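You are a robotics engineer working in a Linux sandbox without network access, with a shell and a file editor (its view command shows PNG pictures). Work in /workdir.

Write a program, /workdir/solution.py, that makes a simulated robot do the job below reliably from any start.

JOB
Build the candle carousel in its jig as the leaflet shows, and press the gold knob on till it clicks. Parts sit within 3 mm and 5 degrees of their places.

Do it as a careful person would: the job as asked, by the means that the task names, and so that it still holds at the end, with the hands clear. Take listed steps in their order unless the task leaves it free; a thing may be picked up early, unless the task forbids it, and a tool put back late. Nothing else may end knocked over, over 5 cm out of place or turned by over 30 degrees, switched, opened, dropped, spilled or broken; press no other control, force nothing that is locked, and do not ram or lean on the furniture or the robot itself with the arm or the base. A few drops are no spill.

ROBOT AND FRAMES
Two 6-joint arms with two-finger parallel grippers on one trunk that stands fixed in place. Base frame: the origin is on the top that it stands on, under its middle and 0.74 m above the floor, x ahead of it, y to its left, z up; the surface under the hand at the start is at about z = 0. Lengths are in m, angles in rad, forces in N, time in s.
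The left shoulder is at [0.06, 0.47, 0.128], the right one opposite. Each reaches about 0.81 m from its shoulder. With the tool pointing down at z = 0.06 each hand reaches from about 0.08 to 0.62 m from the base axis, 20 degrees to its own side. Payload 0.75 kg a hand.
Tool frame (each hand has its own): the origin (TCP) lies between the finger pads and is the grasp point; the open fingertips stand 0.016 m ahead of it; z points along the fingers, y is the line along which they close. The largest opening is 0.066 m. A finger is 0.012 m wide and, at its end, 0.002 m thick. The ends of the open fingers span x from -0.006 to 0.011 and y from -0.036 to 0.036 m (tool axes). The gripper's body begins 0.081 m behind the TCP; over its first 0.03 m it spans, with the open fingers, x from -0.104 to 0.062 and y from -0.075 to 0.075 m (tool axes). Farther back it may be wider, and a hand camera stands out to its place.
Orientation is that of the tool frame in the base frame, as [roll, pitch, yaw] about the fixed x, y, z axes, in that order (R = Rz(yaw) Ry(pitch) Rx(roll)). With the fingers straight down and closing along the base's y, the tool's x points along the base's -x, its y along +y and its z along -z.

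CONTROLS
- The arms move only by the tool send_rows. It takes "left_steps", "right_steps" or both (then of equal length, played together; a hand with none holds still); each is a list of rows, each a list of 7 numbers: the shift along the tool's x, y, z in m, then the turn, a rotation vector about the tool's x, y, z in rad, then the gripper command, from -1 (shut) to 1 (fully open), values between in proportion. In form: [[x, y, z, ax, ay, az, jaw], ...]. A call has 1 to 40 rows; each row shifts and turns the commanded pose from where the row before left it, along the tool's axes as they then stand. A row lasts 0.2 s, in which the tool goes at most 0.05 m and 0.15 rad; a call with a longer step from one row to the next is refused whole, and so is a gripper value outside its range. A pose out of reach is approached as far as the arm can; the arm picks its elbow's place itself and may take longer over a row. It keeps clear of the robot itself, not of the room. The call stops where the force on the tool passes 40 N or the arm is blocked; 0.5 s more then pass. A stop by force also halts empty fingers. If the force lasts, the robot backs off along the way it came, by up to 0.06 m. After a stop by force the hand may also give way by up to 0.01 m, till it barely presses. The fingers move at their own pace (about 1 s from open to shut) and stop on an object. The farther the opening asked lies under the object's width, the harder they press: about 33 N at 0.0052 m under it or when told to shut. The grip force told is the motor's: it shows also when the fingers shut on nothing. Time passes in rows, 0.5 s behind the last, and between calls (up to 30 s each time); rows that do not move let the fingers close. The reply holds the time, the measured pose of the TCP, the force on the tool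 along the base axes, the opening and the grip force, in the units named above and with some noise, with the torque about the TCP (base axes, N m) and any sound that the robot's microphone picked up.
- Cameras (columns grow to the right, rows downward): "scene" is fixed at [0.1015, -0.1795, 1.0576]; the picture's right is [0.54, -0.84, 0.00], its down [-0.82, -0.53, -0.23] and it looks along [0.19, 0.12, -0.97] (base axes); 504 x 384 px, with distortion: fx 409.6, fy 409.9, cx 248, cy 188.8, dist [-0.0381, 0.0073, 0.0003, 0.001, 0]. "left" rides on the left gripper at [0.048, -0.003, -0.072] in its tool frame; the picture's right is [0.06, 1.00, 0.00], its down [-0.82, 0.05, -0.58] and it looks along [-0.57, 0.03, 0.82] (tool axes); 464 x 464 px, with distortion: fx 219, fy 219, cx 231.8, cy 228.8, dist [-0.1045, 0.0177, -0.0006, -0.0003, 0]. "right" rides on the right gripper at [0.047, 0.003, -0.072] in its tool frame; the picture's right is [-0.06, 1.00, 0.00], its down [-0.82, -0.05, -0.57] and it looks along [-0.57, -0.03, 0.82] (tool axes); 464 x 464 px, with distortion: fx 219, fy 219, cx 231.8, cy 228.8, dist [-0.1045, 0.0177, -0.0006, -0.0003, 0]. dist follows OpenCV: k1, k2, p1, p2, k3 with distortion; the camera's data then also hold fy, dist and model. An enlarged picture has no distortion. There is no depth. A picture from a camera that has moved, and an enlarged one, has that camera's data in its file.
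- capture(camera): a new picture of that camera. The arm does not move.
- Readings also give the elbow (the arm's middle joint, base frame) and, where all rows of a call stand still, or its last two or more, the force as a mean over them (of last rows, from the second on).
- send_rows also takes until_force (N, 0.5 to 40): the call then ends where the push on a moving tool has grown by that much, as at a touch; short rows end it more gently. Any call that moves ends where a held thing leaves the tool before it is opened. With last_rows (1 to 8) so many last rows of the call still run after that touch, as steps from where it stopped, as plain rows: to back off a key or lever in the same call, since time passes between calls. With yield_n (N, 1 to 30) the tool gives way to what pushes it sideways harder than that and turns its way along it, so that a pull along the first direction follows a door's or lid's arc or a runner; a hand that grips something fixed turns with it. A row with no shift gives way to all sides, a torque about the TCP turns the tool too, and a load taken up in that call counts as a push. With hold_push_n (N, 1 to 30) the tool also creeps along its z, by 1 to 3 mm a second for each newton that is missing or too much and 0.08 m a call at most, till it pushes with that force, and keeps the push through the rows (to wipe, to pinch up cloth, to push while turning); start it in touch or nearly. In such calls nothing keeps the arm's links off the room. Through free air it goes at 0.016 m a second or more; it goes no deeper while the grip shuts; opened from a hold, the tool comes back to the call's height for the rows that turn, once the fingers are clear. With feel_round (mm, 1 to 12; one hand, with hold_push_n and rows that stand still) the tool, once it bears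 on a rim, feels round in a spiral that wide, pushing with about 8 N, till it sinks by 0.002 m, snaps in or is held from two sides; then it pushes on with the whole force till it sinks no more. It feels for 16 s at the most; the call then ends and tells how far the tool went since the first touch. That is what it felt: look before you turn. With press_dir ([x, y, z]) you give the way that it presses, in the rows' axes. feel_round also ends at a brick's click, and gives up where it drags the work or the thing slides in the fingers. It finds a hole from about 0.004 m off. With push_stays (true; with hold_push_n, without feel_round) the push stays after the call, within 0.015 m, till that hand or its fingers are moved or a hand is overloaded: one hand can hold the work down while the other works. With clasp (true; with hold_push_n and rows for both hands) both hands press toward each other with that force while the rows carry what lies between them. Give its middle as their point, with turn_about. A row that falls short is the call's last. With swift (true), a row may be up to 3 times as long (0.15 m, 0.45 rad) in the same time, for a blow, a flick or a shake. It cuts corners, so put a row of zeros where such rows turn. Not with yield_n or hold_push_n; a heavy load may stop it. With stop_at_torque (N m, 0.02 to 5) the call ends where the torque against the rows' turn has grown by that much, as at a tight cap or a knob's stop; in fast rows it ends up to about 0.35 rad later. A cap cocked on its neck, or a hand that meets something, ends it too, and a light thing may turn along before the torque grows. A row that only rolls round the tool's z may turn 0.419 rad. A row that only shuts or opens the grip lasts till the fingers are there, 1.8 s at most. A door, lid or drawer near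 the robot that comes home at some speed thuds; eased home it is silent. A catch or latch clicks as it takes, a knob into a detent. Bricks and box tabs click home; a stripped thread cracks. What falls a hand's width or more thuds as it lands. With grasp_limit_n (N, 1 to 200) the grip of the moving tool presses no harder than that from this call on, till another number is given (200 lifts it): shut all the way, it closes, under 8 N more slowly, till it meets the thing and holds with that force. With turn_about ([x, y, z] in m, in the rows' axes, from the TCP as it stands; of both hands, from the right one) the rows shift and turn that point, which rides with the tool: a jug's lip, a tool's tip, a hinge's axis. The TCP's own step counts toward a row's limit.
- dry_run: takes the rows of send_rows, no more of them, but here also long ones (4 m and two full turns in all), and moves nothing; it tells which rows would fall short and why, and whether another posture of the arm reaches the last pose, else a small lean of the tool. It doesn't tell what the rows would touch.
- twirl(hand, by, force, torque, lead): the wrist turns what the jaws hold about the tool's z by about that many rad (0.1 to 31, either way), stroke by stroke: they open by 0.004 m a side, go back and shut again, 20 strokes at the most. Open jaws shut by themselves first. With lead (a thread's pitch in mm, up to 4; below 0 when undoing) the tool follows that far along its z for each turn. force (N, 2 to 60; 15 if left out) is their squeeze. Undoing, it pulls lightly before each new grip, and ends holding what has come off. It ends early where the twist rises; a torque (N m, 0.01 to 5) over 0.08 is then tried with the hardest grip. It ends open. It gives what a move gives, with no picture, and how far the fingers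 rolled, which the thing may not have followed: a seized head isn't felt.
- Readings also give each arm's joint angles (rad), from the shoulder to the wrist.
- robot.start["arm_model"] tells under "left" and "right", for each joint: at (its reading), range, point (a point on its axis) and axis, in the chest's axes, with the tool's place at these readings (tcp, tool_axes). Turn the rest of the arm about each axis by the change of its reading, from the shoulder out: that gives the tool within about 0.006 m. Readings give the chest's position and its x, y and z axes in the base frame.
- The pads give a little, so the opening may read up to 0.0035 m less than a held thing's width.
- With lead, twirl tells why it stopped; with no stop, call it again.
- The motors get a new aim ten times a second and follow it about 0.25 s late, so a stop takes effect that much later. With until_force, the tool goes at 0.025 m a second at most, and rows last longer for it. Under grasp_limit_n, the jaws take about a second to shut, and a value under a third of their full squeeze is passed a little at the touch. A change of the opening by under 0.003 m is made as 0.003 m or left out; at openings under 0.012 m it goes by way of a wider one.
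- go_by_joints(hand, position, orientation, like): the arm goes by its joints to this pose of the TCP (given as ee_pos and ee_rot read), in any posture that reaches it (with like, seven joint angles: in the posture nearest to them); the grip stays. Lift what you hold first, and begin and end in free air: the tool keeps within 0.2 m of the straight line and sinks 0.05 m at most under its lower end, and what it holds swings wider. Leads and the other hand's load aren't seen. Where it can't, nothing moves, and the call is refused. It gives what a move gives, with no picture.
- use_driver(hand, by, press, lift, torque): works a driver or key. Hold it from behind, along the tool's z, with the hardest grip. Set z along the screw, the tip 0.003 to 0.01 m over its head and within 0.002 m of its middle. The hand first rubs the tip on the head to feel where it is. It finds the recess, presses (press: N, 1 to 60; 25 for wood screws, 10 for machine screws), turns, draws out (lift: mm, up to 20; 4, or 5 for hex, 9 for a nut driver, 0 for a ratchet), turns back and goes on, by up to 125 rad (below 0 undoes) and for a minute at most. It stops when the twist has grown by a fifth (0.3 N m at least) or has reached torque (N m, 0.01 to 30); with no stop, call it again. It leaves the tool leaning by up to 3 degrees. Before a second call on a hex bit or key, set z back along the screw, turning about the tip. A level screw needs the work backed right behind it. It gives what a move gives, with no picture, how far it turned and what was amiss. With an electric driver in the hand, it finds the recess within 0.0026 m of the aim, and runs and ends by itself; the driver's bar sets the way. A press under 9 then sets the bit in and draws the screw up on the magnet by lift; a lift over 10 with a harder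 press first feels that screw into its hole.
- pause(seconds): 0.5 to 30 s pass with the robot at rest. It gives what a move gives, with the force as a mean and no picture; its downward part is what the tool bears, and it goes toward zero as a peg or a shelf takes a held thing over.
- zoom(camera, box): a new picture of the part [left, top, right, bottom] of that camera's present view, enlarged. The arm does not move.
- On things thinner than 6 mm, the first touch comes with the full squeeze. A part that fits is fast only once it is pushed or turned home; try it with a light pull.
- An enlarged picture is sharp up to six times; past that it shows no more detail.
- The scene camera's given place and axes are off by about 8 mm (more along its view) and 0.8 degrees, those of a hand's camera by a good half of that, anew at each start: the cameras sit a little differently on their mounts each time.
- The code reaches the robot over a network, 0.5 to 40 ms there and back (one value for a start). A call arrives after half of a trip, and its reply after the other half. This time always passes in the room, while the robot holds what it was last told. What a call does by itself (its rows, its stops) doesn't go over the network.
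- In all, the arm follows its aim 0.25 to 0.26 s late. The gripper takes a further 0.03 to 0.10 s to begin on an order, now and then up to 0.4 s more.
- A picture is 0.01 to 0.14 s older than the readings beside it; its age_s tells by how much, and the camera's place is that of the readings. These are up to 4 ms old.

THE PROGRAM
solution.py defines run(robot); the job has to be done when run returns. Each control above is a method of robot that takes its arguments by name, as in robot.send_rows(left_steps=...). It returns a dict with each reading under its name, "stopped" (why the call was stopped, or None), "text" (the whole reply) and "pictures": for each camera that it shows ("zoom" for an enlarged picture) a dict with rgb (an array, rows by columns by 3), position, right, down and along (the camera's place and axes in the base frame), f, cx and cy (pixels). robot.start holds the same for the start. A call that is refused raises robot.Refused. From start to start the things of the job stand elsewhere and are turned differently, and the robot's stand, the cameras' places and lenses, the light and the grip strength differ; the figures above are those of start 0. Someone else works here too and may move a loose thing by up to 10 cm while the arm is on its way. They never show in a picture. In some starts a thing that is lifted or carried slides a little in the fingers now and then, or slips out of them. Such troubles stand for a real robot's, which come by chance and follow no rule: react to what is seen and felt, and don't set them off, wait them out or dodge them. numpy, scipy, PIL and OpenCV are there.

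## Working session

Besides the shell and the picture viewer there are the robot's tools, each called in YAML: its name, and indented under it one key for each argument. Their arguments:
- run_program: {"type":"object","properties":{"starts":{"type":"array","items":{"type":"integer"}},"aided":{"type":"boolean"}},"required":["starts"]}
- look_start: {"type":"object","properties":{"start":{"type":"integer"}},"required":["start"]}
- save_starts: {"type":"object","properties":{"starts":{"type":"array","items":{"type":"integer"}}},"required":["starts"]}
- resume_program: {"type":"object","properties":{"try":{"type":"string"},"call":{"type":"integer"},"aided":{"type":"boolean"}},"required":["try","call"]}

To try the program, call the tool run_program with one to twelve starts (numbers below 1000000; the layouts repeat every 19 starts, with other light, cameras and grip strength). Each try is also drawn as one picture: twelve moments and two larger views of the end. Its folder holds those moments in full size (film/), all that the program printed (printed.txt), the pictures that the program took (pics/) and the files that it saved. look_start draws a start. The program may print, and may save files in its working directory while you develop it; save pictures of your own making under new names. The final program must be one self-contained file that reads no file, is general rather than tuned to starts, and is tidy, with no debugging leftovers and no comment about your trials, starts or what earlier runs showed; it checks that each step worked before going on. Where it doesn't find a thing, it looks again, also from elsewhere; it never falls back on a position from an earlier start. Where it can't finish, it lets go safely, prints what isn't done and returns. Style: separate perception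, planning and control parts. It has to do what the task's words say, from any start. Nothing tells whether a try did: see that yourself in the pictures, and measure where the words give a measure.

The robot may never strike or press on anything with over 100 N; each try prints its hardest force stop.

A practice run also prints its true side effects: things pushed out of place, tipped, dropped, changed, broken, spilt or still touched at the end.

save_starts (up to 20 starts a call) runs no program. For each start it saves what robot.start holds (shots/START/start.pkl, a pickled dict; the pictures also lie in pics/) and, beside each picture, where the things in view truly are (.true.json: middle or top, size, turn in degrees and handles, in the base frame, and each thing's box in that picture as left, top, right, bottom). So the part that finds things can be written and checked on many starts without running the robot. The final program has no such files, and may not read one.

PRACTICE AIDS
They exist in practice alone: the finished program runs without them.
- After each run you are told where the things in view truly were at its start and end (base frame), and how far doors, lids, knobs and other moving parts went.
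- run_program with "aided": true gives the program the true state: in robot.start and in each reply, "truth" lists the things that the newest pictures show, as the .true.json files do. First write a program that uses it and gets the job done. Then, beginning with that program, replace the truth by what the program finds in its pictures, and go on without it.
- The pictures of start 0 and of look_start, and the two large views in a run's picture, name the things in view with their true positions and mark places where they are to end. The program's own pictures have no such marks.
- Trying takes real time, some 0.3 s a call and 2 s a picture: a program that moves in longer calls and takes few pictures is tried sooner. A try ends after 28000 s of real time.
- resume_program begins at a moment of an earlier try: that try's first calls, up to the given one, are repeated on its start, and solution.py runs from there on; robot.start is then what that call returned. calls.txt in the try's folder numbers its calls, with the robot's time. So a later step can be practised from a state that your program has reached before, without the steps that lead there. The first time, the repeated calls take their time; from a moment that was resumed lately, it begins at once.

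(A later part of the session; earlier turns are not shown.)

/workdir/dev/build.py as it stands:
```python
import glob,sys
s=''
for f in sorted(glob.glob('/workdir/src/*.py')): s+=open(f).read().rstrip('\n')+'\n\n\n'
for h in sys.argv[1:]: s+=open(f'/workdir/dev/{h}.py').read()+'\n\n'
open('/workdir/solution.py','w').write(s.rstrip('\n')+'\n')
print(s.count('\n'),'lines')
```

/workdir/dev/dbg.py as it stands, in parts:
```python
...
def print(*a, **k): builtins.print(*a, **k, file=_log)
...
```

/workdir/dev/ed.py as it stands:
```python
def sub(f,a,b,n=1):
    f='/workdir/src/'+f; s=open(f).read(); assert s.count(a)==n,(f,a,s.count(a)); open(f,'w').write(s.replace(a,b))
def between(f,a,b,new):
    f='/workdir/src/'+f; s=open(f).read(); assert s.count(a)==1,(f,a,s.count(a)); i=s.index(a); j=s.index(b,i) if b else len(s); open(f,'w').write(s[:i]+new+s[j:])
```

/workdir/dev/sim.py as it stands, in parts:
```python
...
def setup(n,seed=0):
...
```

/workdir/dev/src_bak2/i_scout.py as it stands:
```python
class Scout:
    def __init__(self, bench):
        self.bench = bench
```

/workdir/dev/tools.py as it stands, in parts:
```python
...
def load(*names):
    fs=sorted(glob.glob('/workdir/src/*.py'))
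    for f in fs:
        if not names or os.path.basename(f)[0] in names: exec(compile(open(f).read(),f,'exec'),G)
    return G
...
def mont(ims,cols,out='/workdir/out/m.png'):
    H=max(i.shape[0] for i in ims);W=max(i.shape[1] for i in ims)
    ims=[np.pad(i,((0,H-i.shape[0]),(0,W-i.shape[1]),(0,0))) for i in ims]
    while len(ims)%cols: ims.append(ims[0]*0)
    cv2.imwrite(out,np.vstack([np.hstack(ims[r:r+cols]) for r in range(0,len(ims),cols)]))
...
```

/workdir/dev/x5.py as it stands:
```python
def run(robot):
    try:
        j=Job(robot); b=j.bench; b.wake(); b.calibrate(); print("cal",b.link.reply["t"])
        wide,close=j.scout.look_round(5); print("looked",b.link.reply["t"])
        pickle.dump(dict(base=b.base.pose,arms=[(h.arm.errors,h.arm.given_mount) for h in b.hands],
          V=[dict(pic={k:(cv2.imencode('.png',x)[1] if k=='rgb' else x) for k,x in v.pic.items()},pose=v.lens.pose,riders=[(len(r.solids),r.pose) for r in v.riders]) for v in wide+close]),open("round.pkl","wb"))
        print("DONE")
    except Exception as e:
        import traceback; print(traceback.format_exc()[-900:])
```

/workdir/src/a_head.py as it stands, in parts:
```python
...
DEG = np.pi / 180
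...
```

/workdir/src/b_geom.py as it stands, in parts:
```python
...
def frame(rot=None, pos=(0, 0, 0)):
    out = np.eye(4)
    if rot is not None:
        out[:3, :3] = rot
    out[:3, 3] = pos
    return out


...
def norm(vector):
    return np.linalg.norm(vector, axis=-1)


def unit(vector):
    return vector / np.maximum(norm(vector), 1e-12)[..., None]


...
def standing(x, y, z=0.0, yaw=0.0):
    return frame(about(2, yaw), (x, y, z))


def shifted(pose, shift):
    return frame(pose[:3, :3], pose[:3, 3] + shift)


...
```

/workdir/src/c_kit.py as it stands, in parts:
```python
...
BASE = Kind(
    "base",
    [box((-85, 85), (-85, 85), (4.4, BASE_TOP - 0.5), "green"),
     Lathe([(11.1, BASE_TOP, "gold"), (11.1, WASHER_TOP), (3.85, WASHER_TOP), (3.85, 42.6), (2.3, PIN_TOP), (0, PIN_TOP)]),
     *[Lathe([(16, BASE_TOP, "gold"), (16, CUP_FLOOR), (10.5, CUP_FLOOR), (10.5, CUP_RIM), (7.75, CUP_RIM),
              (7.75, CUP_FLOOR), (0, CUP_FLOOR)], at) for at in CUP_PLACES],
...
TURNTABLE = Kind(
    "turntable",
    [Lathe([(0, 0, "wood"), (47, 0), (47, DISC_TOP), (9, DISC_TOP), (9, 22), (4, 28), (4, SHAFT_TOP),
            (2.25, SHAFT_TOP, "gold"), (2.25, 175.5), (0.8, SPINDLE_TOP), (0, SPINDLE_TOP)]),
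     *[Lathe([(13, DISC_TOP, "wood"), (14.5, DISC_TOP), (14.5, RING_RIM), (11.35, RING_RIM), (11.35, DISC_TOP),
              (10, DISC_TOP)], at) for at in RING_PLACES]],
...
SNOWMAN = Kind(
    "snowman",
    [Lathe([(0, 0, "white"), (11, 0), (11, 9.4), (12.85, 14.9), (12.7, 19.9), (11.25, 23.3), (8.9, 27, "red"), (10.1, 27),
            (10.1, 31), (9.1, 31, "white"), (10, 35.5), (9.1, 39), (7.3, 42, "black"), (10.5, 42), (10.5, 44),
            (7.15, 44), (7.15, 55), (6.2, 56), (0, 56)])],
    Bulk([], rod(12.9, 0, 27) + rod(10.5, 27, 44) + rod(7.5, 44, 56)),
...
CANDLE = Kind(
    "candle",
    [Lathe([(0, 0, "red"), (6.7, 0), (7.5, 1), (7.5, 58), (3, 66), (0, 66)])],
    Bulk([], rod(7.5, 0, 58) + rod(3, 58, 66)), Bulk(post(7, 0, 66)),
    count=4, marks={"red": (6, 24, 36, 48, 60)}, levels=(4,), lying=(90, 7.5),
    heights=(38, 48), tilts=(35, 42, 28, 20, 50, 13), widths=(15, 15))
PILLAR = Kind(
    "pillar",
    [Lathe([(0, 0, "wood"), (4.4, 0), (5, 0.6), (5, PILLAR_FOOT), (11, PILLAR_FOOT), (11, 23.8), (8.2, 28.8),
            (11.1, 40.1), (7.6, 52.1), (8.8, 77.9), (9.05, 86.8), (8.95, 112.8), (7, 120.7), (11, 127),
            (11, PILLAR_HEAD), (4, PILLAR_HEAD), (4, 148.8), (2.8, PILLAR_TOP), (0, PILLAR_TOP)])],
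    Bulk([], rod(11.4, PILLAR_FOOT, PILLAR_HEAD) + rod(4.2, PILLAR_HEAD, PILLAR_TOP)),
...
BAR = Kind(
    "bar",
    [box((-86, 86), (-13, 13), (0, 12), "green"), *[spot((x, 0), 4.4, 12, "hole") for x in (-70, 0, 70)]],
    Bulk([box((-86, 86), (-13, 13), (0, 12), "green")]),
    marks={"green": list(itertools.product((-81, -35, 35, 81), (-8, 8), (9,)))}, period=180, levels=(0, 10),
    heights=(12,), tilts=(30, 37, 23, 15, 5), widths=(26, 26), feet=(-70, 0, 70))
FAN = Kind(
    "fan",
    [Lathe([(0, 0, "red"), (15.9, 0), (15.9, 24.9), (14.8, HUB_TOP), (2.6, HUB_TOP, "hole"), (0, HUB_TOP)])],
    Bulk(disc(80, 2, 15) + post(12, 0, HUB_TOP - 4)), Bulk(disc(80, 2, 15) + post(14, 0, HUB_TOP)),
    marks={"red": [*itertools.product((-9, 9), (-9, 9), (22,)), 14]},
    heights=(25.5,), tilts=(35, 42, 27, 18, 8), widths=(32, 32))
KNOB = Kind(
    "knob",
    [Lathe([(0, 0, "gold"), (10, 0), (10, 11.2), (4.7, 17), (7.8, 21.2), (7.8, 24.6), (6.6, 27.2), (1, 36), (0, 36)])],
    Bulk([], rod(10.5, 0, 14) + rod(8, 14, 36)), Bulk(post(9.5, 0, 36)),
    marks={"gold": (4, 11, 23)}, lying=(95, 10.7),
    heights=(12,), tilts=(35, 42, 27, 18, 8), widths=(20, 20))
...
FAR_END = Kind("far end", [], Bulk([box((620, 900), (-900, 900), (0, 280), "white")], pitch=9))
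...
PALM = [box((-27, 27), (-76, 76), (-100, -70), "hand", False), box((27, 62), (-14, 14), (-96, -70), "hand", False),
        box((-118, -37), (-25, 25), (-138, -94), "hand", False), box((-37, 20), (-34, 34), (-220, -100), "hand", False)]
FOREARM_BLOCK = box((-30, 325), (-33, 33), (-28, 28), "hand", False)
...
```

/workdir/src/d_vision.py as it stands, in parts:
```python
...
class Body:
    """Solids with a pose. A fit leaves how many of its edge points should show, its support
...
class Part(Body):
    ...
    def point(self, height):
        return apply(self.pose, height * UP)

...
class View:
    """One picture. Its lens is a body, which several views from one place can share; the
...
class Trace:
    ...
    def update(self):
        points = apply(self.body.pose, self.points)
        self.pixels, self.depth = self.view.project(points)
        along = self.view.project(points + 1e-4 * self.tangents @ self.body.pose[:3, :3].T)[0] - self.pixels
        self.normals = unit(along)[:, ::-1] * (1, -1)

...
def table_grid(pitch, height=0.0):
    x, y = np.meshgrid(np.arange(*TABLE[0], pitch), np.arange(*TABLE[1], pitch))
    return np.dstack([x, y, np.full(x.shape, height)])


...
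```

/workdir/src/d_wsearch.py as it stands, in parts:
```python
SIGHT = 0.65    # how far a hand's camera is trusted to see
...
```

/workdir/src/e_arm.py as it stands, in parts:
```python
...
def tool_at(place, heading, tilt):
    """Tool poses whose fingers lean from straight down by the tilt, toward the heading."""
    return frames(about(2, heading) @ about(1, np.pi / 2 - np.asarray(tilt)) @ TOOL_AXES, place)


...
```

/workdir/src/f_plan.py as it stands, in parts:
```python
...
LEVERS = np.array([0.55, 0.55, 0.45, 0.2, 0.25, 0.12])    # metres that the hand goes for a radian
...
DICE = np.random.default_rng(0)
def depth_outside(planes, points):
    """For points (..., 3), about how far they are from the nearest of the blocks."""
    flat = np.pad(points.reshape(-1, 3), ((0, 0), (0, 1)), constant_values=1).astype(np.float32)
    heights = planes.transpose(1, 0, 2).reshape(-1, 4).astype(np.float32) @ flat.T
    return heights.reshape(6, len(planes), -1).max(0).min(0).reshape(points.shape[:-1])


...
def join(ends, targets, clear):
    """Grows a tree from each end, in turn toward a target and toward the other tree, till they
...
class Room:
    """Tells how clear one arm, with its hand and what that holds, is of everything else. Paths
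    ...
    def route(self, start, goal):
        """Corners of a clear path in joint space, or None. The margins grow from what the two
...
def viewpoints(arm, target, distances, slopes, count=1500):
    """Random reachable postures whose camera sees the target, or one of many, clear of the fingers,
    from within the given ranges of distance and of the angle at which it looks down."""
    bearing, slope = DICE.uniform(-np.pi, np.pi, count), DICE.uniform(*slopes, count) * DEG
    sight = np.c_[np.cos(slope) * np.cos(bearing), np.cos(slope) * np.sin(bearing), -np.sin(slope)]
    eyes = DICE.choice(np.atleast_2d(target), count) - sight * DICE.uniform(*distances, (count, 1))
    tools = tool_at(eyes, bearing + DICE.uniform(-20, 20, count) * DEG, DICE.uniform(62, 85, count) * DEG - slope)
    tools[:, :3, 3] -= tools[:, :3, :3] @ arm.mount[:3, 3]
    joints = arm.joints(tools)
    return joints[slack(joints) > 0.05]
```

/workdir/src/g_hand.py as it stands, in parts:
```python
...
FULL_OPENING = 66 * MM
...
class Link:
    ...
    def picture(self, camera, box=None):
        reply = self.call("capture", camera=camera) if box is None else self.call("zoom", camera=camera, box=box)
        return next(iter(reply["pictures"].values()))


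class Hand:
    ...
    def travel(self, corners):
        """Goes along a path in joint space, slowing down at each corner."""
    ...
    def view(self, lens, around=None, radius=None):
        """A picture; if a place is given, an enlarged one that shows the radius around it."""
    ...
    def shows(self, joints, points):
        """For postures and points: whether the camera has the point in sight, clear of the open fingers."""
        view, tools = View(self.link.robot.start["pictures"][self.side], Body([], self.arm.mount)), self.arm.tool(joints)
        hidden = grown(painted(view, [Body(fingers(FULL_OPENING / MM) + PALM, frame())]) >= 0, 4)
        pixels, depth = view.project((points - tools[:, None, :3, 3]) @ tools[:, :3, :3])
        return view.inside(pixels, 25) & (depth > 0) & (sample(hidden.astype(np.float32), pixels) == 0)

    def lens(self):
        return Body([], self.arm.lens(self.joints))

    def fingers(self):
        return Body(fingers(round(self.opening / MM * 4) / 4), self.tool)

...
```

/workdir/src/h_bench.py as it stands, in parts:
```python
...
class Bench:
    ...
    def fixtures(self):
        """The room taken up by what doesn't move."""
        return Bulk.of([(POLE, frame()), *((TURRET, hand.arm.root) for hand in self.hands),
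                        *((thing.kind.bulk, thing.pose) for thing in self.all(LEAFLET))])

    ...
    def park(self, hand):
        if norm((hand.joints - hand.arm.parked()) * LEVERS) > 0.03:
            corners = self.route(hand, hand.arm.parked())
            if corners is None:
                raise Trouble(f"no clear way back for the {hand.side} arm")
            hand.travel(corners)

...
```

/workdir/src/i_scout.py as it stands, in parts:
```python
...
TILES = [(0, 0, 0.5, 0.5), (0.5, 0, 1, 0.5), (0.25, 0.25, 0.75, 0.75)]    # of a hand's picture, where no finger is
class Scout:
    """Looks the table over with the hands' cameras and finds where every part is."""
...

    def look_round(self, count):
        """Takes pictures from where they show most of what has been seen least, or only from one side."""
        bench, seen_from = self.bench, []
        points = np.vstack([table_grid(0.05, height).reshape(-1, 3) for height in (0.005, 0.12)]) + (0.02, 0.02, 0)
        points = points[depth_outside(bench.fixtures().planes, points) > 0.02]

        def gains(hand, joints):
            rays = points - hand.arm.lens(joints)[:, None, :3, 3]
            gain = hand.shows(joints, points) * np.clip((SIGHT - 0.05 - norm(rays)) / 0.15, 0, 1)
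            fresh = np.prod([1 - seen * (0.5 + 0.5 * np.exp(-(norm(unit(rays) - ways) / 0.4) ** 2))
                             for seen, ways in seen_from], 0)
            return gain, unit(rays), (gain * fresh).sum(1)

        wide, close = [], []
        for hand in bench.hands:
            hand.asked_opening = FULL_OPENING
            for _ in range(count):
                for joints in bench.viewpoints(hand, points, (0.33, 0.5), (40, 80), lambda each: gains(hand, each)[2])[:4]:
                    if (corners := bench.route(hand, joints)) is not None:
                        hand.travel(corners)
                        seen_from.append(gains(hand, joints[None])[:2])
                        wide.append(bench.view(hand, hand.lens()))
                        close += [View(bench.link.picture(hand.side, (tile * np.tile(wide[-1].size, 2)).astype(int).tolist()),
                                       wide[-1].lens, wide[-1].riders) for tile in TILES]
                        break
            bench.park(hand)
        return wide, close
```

run_program:
  starts: [0,4]

```text
start 0: the program ran to its end; ended at 182 s after 108 calls; force stops 0; side effects: none; picture: runs/024_start0/film.png
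truly, at the start (base frame, m): spindle turntable middle [0.285, 0.243, 0.089], turned -144.0 degrees; snowman figure middle [0.509, 0.026, 0.028], turned -11.0 degrees; snowman figure middle [0.475, -0.105, 0.028], turned -14.0 degrees; snowman figure middle [0.263, 0.069, 0.028], turned -56.0 degrees; taper candle middle [0.46, -0.272, 0.038], turned -90.0 degrees; taper candle middle [0.46, -0.327, 0.038], turned -90.0 degrees; taper candle middle [0.46, -0.382, 0.038], turned -90.0 degrees; taper candle middle [0.46, -0.437, 0.038], turned -90.0 degrees; turned pillar middle [0.385, 0.093, 0.082], turned -90.0 degrees; turned pillar middle [0.385, 0.027, 0.082], turned -90.0 degrees; bridge bar middle [0.448, 0.226, 0.006], turned 49.0 degrees; fan wheel middle [0.161, -0.322, 0.013], turned -86.0 degrees; spindle knob middle [0.154, -0.149, 0.018], turned 63.0 degrees; carousel base middle [0.33, -0.13, 0.024], turned -90.0 degrees; ball knob middle [0.352, 0.335, 0.01], turned 0.0 degrees; ball knob middle [0.296, 0.335, 0.01], turned 0.0 degrees
truly, at the end (base frame, m): spindle turntable middle [0.285, 0.243, 0.089], turned -144.0 degrees; snowman figure middle [0.509, 0.026, 0.028], turned -11.0 degrees; snowman figure middle [0.475, -0.105, 0.028], turned -14.0 degrees; snowman figure middle [0.263, 0.069, 0.028], turned -56.0 degrees; taper candle middle [0.46, -0.272, 0.038], turned -90.0 degrees; taper candle middle [0.46, -0.327, 0.038], turned -90.0 degrees; taper candle middle [0.46, -0.382, 0.038], turned -90.0 degrees; taper candle middle [0.46, -0.437, 0.038], turned -90.0 degrees; turned pillar middle [0.385, 0.093, 0.082], turned -90.0 degrees; turned pillar middle [0.385, 0.027, 0.082], turned -90.0 degrees; bridge bar middle [0.448, 0.226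, 0.006], turned 49.0 degrees; fan wheel middle [0.161, -0.322, 0.013], turned -86.0 degrees; spindle knob middle [0.154, -0.149, 0.018], turned 63.0 degrees; square top frame middle [0.3, 0.46, 0.017], turned -90.0 degrees; ball knob middle [0.352, 0.335, 0.01], turned 0.0 degrees; ball knob middle [0.296, 0.335, 0.01], turned 0.0 degrees

start 4: the program ran to its end; ended at 200 s after 118 calls; force stops 0; side effects: none; picture: runs/024_start4/film.png
truly, at the start (base frame, m): spindle turntable middle [0.111, -0.172, 0.089], turned -161.0 degrees; snowman figure middle [0.263, 0.14, 0.028], turned -45.0 degrees; snowman figure middle [0.295, 0.089, 0.028], turned -119.0 degrees; snowman figure middle [0.089, -0.064, 0.028], turned 42.0 degrees; taper candle middle [0.46, -0.322, 0.038], turned -90.0 degrees; taper candle middle [0.46, -0.377, 0.038], turned -90.0 degrees; taper candle middle [0.46, -0.432, 0.038], turned -90.0 degrees; taper candle middle [0.46, -0.487, 0.038], turned -90.0 degrees; turned pillar middle [0.385, 0.043, 0.082], turned -90.0 degrees; turned pillar middle [0.385, -0.023, 0.082], turned -90.0 degrees; bridge bar middle [0.506, -0.155, 0.006], turned -64.0 degrees; fan wheel middle [0.298, -0.491, 0.013], turned -100.0 degrees; spindle knob middle [0.197, -0.27, 0.018], turned 63.0 degrees; carousel base middle [0.33, -0.18, 0.024], turned -90.0 degrees; ball knob middle [0.296, 0.285, 0.01], turned 0.0 degrees; ball knob middle [0.24, 0.285, 0.01], turned 0.0 degrees
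truly, at the end (base frame, m): spindle turntable middle [0.111, -0.172, 0.089], turned -161.0 degrees; snowman figure middle [0.263, 0.14, 0.028], turned -45.0 degrees; snowman figure middle [0.295, 0.089, 0.028], turned -119.0 degrees; snowman figure middle [0.089, -0.064, 0.028], turned 42.0 degrees; taper candle middle [0.46, -0.322, 0.038], turned -90.0 degrees; taper candle middle [0.46, -0.377, 0.038], turned -90.0 degrees; taper candle middle [0.46, -0.432, 0.038], turned -90.0 degrees; taper candle middle [0.46, -0.487, 0.038], turned -90.0 degrees; turned pillar middle [0.385, 0.043, 0.082], turned -90.0 degrees; turned pillar middle [0.385, -0.023, 0.082], turned -90.0 degrees; bridge bar middle [0.506, -0.155, 0.006], turned -64.0 degrees; fan wheel middle [0.298, -0.491, 0.013], turned -100.0 degrees; spindle knob middle [0.197, -0.27, 0.018], turned 63.0 degrees; square top frame middle [0.3, 0.41, 0.017], turned -90.0 degrees; lantern base middle [0.32, 0.61, 0.015], turned -90.0 degrees; tin roof middle [0.465, 0.41, 0.035], turned -90.0 degrees
```

```bash
cd /workdir/dev; tail -3 ../runs/024_start*/log.txt | cut -c1-200; ls ../runs/024_start0 | tr '\n' ' ' | cut -c1-400; cat > rd.py <<'E'
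from tools import *
globals().update(load())
LAY=pickle.load(open('/workdir/dev/layouts.pkl','rb'))
NAMES={"spindle turntable":(TURNTABLE,30),"snowman figure":(SNOWMAN,0),"taper candle":(CANDLE,0),"turned pillar":(PILLAR,0),"bridge bar":(BAR,0),"fan wheel":(FAN,0),"spindle knob":(KNOB,0)}
def rd(f):
    S=pickle.load(open(f,'rb')); V=[]; L={}
    for d in S['V']:
        d['pic']['rgb']=cv2.imdecode(d['pic']['rgb'],1)
        V.append(View(d['pic'],L.setdefault(d['pose'].tobytes(),Body([],d['pose'])),[Body({6:fingers(66),4:PALM,1:[FOREARM_BLOCK]}[n],p) for n,p in d['riders']]))
    n=len(V)//4; T=[]; base=Part(BASE,S['base']); off=base.point(0)-(.33,round((base.point(0)[1]-.02)/.05)*.05+.02,0)
    for t in LAY[int(f.split('start')[1].split('/')[0])%19]:
        if t['name'] in NAMES:
            kind,dy=NAMES[t['name']]; T.append(Part(kind,shifted(standing(*t['centre'][:2],t['foot_top_z'][0],(t['yaw']+dy)*DEG),off)))
    return S,base,V[:n],V[n:],T
if __name__=='__main__':
    S,base,W,Z,T=rd(sys.argv[1]); mont([v.rgb.astype(np.uint8)[...,::-1] for v in W],4)
E
python3 rd.py ../runs/024_start4/round.pkl
```

```text
calls.txt film film.png fit001.jpg fit002.jpg fit003.jpg fit004.jpg fit005.jpg fit006.jpg fit007.jpg fit008.jpg fit009.jpg fit010.jpg fit011.jpg fit012.jpg fit013.jpg fit014.jpg fit015.jpg fit016.jpg fit017.jpg fit018.jpg fit019.jpg fit020.jpg fit021.jpg fit022.jpg fit023.jpg log.txt pics printed.txt round.pkl solution.py tail: option used in invalid context -- 3
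```

View /workdir/out/m.png

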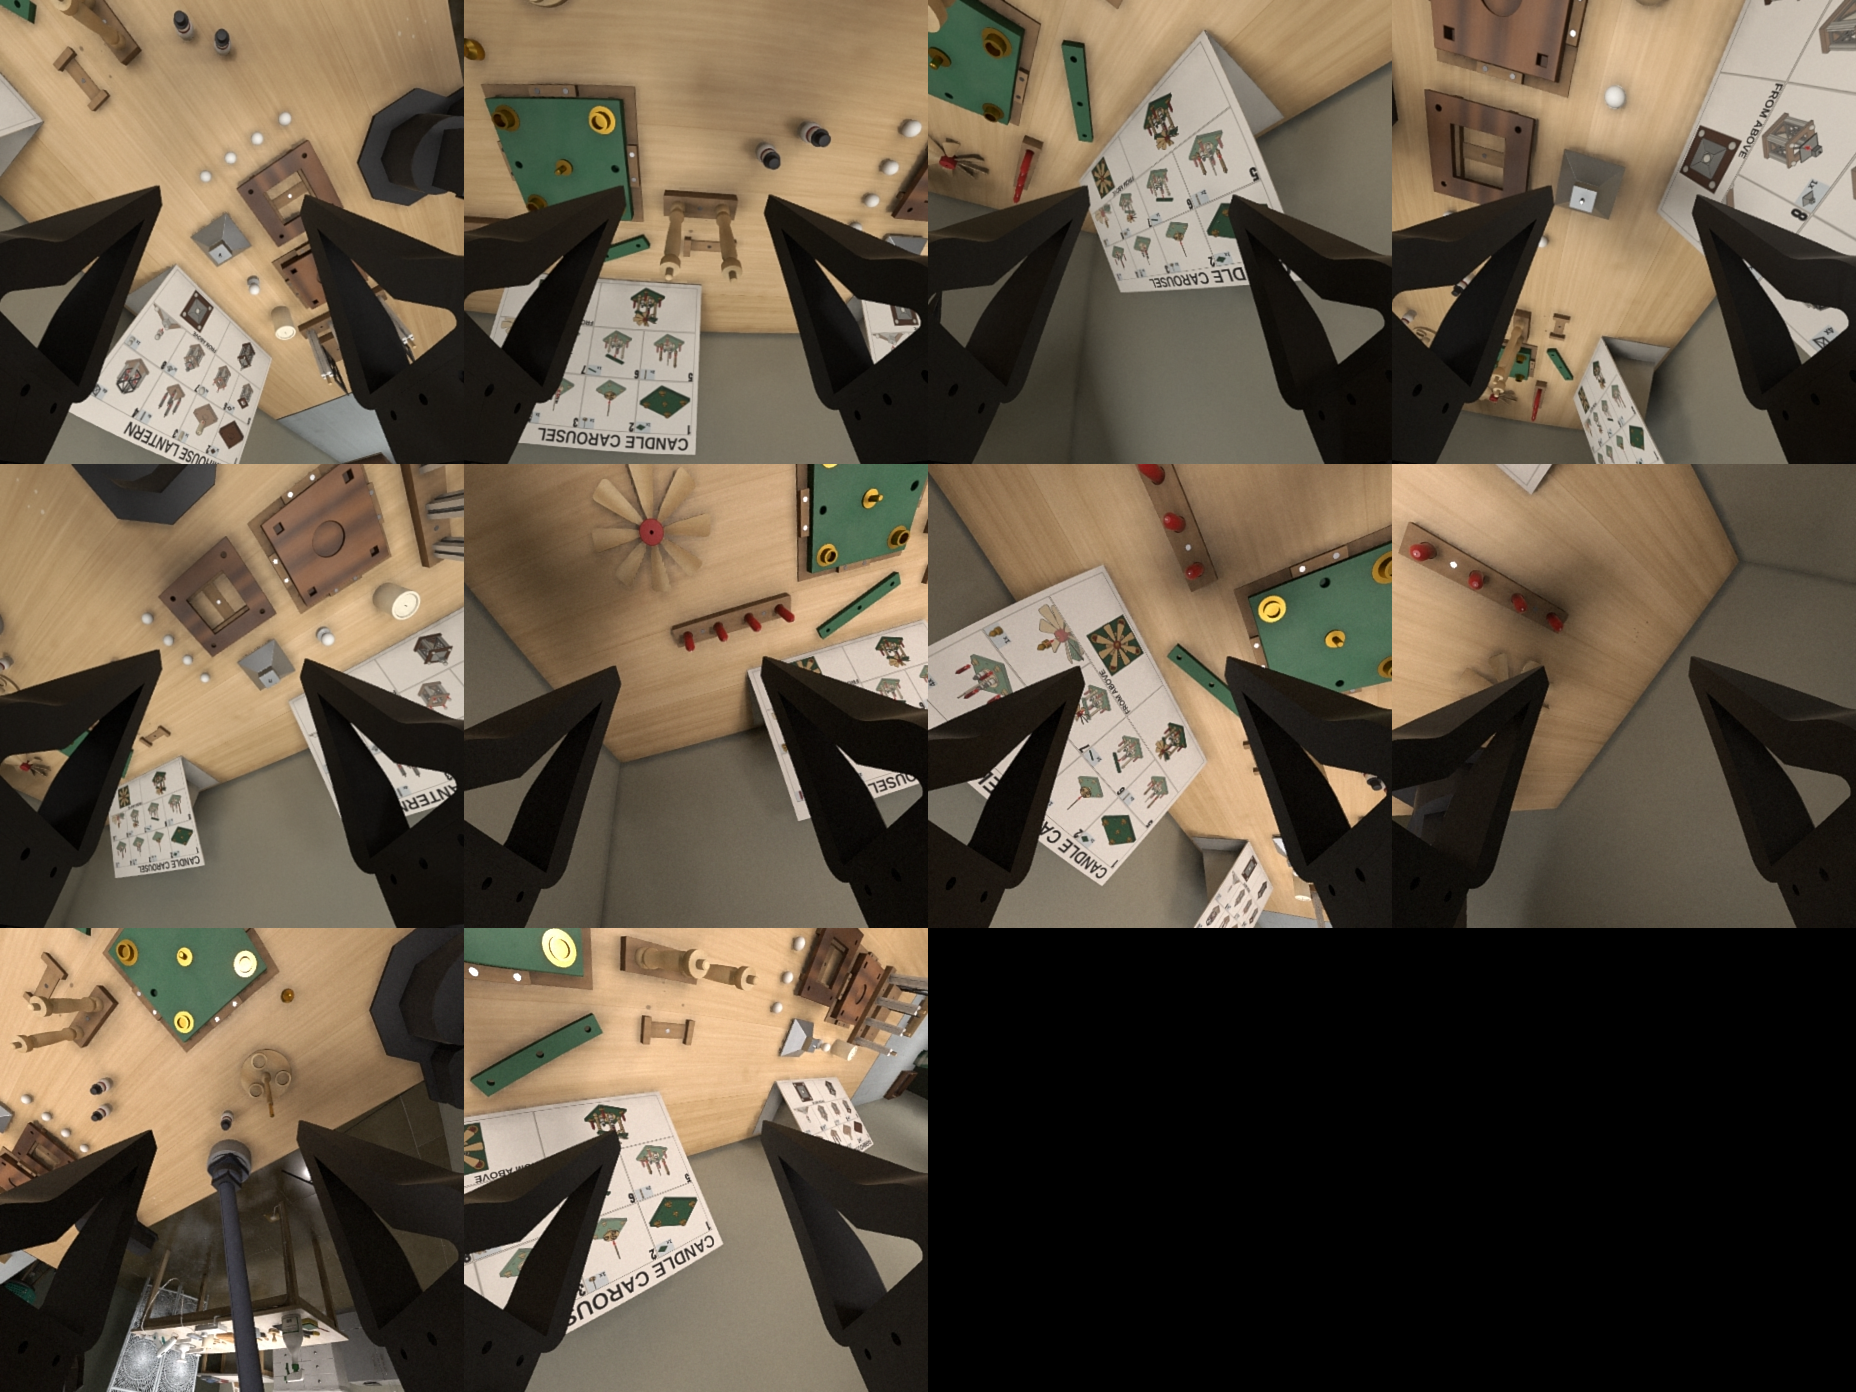

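```bash
cd /workdir/dev; python3 - <<'E'
from ed import *
between('i_scout.py','    def look_round(',None,'''    def plan_round(self, count, wanted):
        """Postures for each hand that, together, show the wanted places from several sides."""
        bench, hands, postures, seen, ways = self.bench, [], [], [], []
        for hand in bench.hands:
            hand.asked_opening = FULL_OPENING
            joints = np.vstack([bench.viewpoints(hand, wanted, (0.28, 0.48), (45, 90), slack) for _ in range(5)])
            rays = wanted - hand.arm.lens(joints)[:, None, :3, 3]
            hands, postures = hands + [hand] * len(joints), postures + list(joints)
            seen.append(hand.shows(joints, wanted) * np.clip((SIGHT - 0.05 - norm(rays)) / 0.15, 0, 1))
            ways.append(unit(rays))
        seen, ways, chosen = np.vstack(seen), np.vstack(ways), []
        gains = seen / np.sqrt(seen.sum(0) + 5) / (1 + (norm(wanted - bench.base.point(0)) / 0.45) ** 6)
        for _ in range(count):
            chosen.append(gains.sum(1).argmax())
            gains *= 1 - seen[chosen[-1]] * (0.6 + 0.4 * np.exp(-(norm(ways - ways[chosen[-1]]) / 0.4) ** 2))
        return {hand: [postures[k] for k in chosen if hands[k] is hand] for hand in bench.hands}

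    def look_round(self, count):
        """Whole pictures of the table, and enlarged parts of them."""
        bench, wide, close = self.bench, [], []
        wanted = np.vstack([table_grid(0.045, height)[:, 1:-2].reshape(-1, 3) for height in (0.005, 0.1)])
        wanted = wanted[depth_outside(bench.fixtures().planes, wanted) > 0.02]
        for hand, postures in self.plan_round(count, wanted).items():
            while postures:
                corners = bench.route(hand, postures.pop(norm((postures - hand.joints) * LEVERS).argmin()))
                if corners is not None:
                    hand.travel(corners)
                    wide.append(view := bench.view(hand, hand.lens()))
                    boxes = (np.array(TILES) * np.tile(view.size, 2)).astype(int).tolist()
                    close += [View(bench.link.picture(hand.side, box), view.lens, view.riders) for box in boxes]
            bench.park(hand)
        return wide, close
''')
sub('f_plan.py','''    tools = tool_at(eyes, bearing + DICE.uniform(-20, 20, count) * DEG,''','''    tools = tool_at(eyes, bearing + DICE.uniform(-20, 20, count) * DEG,''')
E
sed -n 50,100p sim.py; cat > cv.py <<'E'
import re
src=open('/workdir/dev/sim.py').read().split('_r=Room.route')[0]; exec(src)
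for n in (4,1):
    robot,b=setup(n); b.things=[b.base,Part(FAR_END,frame())]; b.surveyed=False
    wanted = np.vstack([table_grid(0.045, height)[:, 1:-2].reshape(-1, 3) for height in (0.005, 0.1)])
    wanted = wanted[depth_outside(b.fixtures().planes, wanted) > 0.02]
    t=time.time(); P=Scout(b).plan_round(10,wanted); print(time.time()-t,[len(p) for p in P.values()])
    Gd=table_grid(.045,.01); pts=Gd.reshape(-1,3); N=0
    for h,J in P.items():
        J=np.array(J); N=N+(h.shows(J,pts)&(norm(pts-h.arm.lens(J)[:,None,:3,3])<.58)).sum(0)
    for r in N.reshape(Gd.shape[:2]).T: sys.stdout.write(''.join(map(str,r))+'\n')
E
sed -i 's/^g\[.print.\]=.*/g["print"]=lambda *a,**k:None/' sim.py; python3 cv.py
```

```text
_r=Room.route; ST=[]
def _route(s,a,b):
    t=time.time(); r=_r(s,a,b); ST.append((time.time()-t,0 if r is None else len(r))); return r
Room.route=_route
QS=[]; _rel=Fitter.release
def _release(s,h): QS.append(h.joints); _rel(s,h)
Fitter.release=_release
def trial(n,seed):
    ST.clear()
    robot,b=setup(n,seed); f=Fitter(b); pl=Planner(b); out=[]; t0=time.time()
    ph=f.post_helper
    def post(hand,seat):
        r=ph(hand,seat)
        if r is None: out.append('nohelp')
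        return r
    f.post_helper=post
    try:
        for kind in (KNOB,FAN,BAR):
            m=pl.move_aside(kind)
            if m:
                robot.wmin[m.hand.side]=kind.width-.001; out.append(kind.name[:2]+m.hand.side[0].upper()+'>')
                f.pick(m.hand,m.part,m.tool); f.place(m.hand,m.seat)
        for kind,seats in leaflet_steps(b):
            while seats:
                m=pl.move(b.loose(kind),seats); robot.wmin[m.hand.side]=kind.width-.001
                out.append(kind.name[:2]+m.hand.side[0].upper()+('*' if isinstance(m.seat,Spot) else ''))
                f.pick(m.hand,m.part,m.tool); f.place(m.hand,m.seat)
                if QS[-1][2]<.9 or QS[-1][1]+QS[-1][2]<1.65: out[-1]+=f'({QS[-1][2]:.2f},{QS[-1][1]+QS[-1][2]-1.57:.2f},t{180-lean_of(m.tool)/DEG:.0f})'
                if m.seat in seats: seats.remove(m.seat)
                if len(out)>40: raise Trouble('loop')
    except Trouble as e: out.append('FAIL '+str(e)+' @'+'/'.join(x.name for x in traceback.extract_tb(e.__traceback__)[1:]))
    out=[o for o in out if len(o)>3]
    print(n,seed,f'{time.time()-t0:.0f}s {robot.t:.0f}s r{np.sum(ST,0)[0]:.0f}/{np.max(ST,0)[0]:.0f}s c{np.mean(ST,0)[1]:.1f}/{np.max(ST,0)[1]:.0f}',' '.join(out),flush=True)
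if __name__=='__main__':
    for a in sys.argv[1:]: trial(*map(int,(a+':0').split(':')[:2]))
0.7435805797576904 [4, 6]
00012243433233222333320000
00012335443455433333322000
20013335445446555533321000
32124333555545555554332100
44444444664445555554332210
55444445776345455554332220
55554445555555445543322320
55554445555544335544322331
55555435556556333443333331
44555456655555333332233332
35555443566566433332222321
34455322455565533332222211
34434422243324433333222111
13332322122112212211000000
10111111121110000000000000
0.787071704864502 [6, 4]
00002332332334344333342111
00022433555565344433342111
00222446654466555544444311
12222346654466444555545422
13222354554446446565545422
22222333444545556644345442
33323344444554556674334432
33333234455544567864334432
33333344455643477864455522
33333444446554466766555522
33323444455554456666555422
22223334454554355444434221
22122333323344443444433222
12111333223343331123221222
10000111112222221111221222
```

```bash
cd /workdir/dev; sed -i 's/look_round(5)/look_round(10)/' x5.py; python3 build.py dbg x5; rm -rf ../runs/024*
```

```text
2248 lines
```

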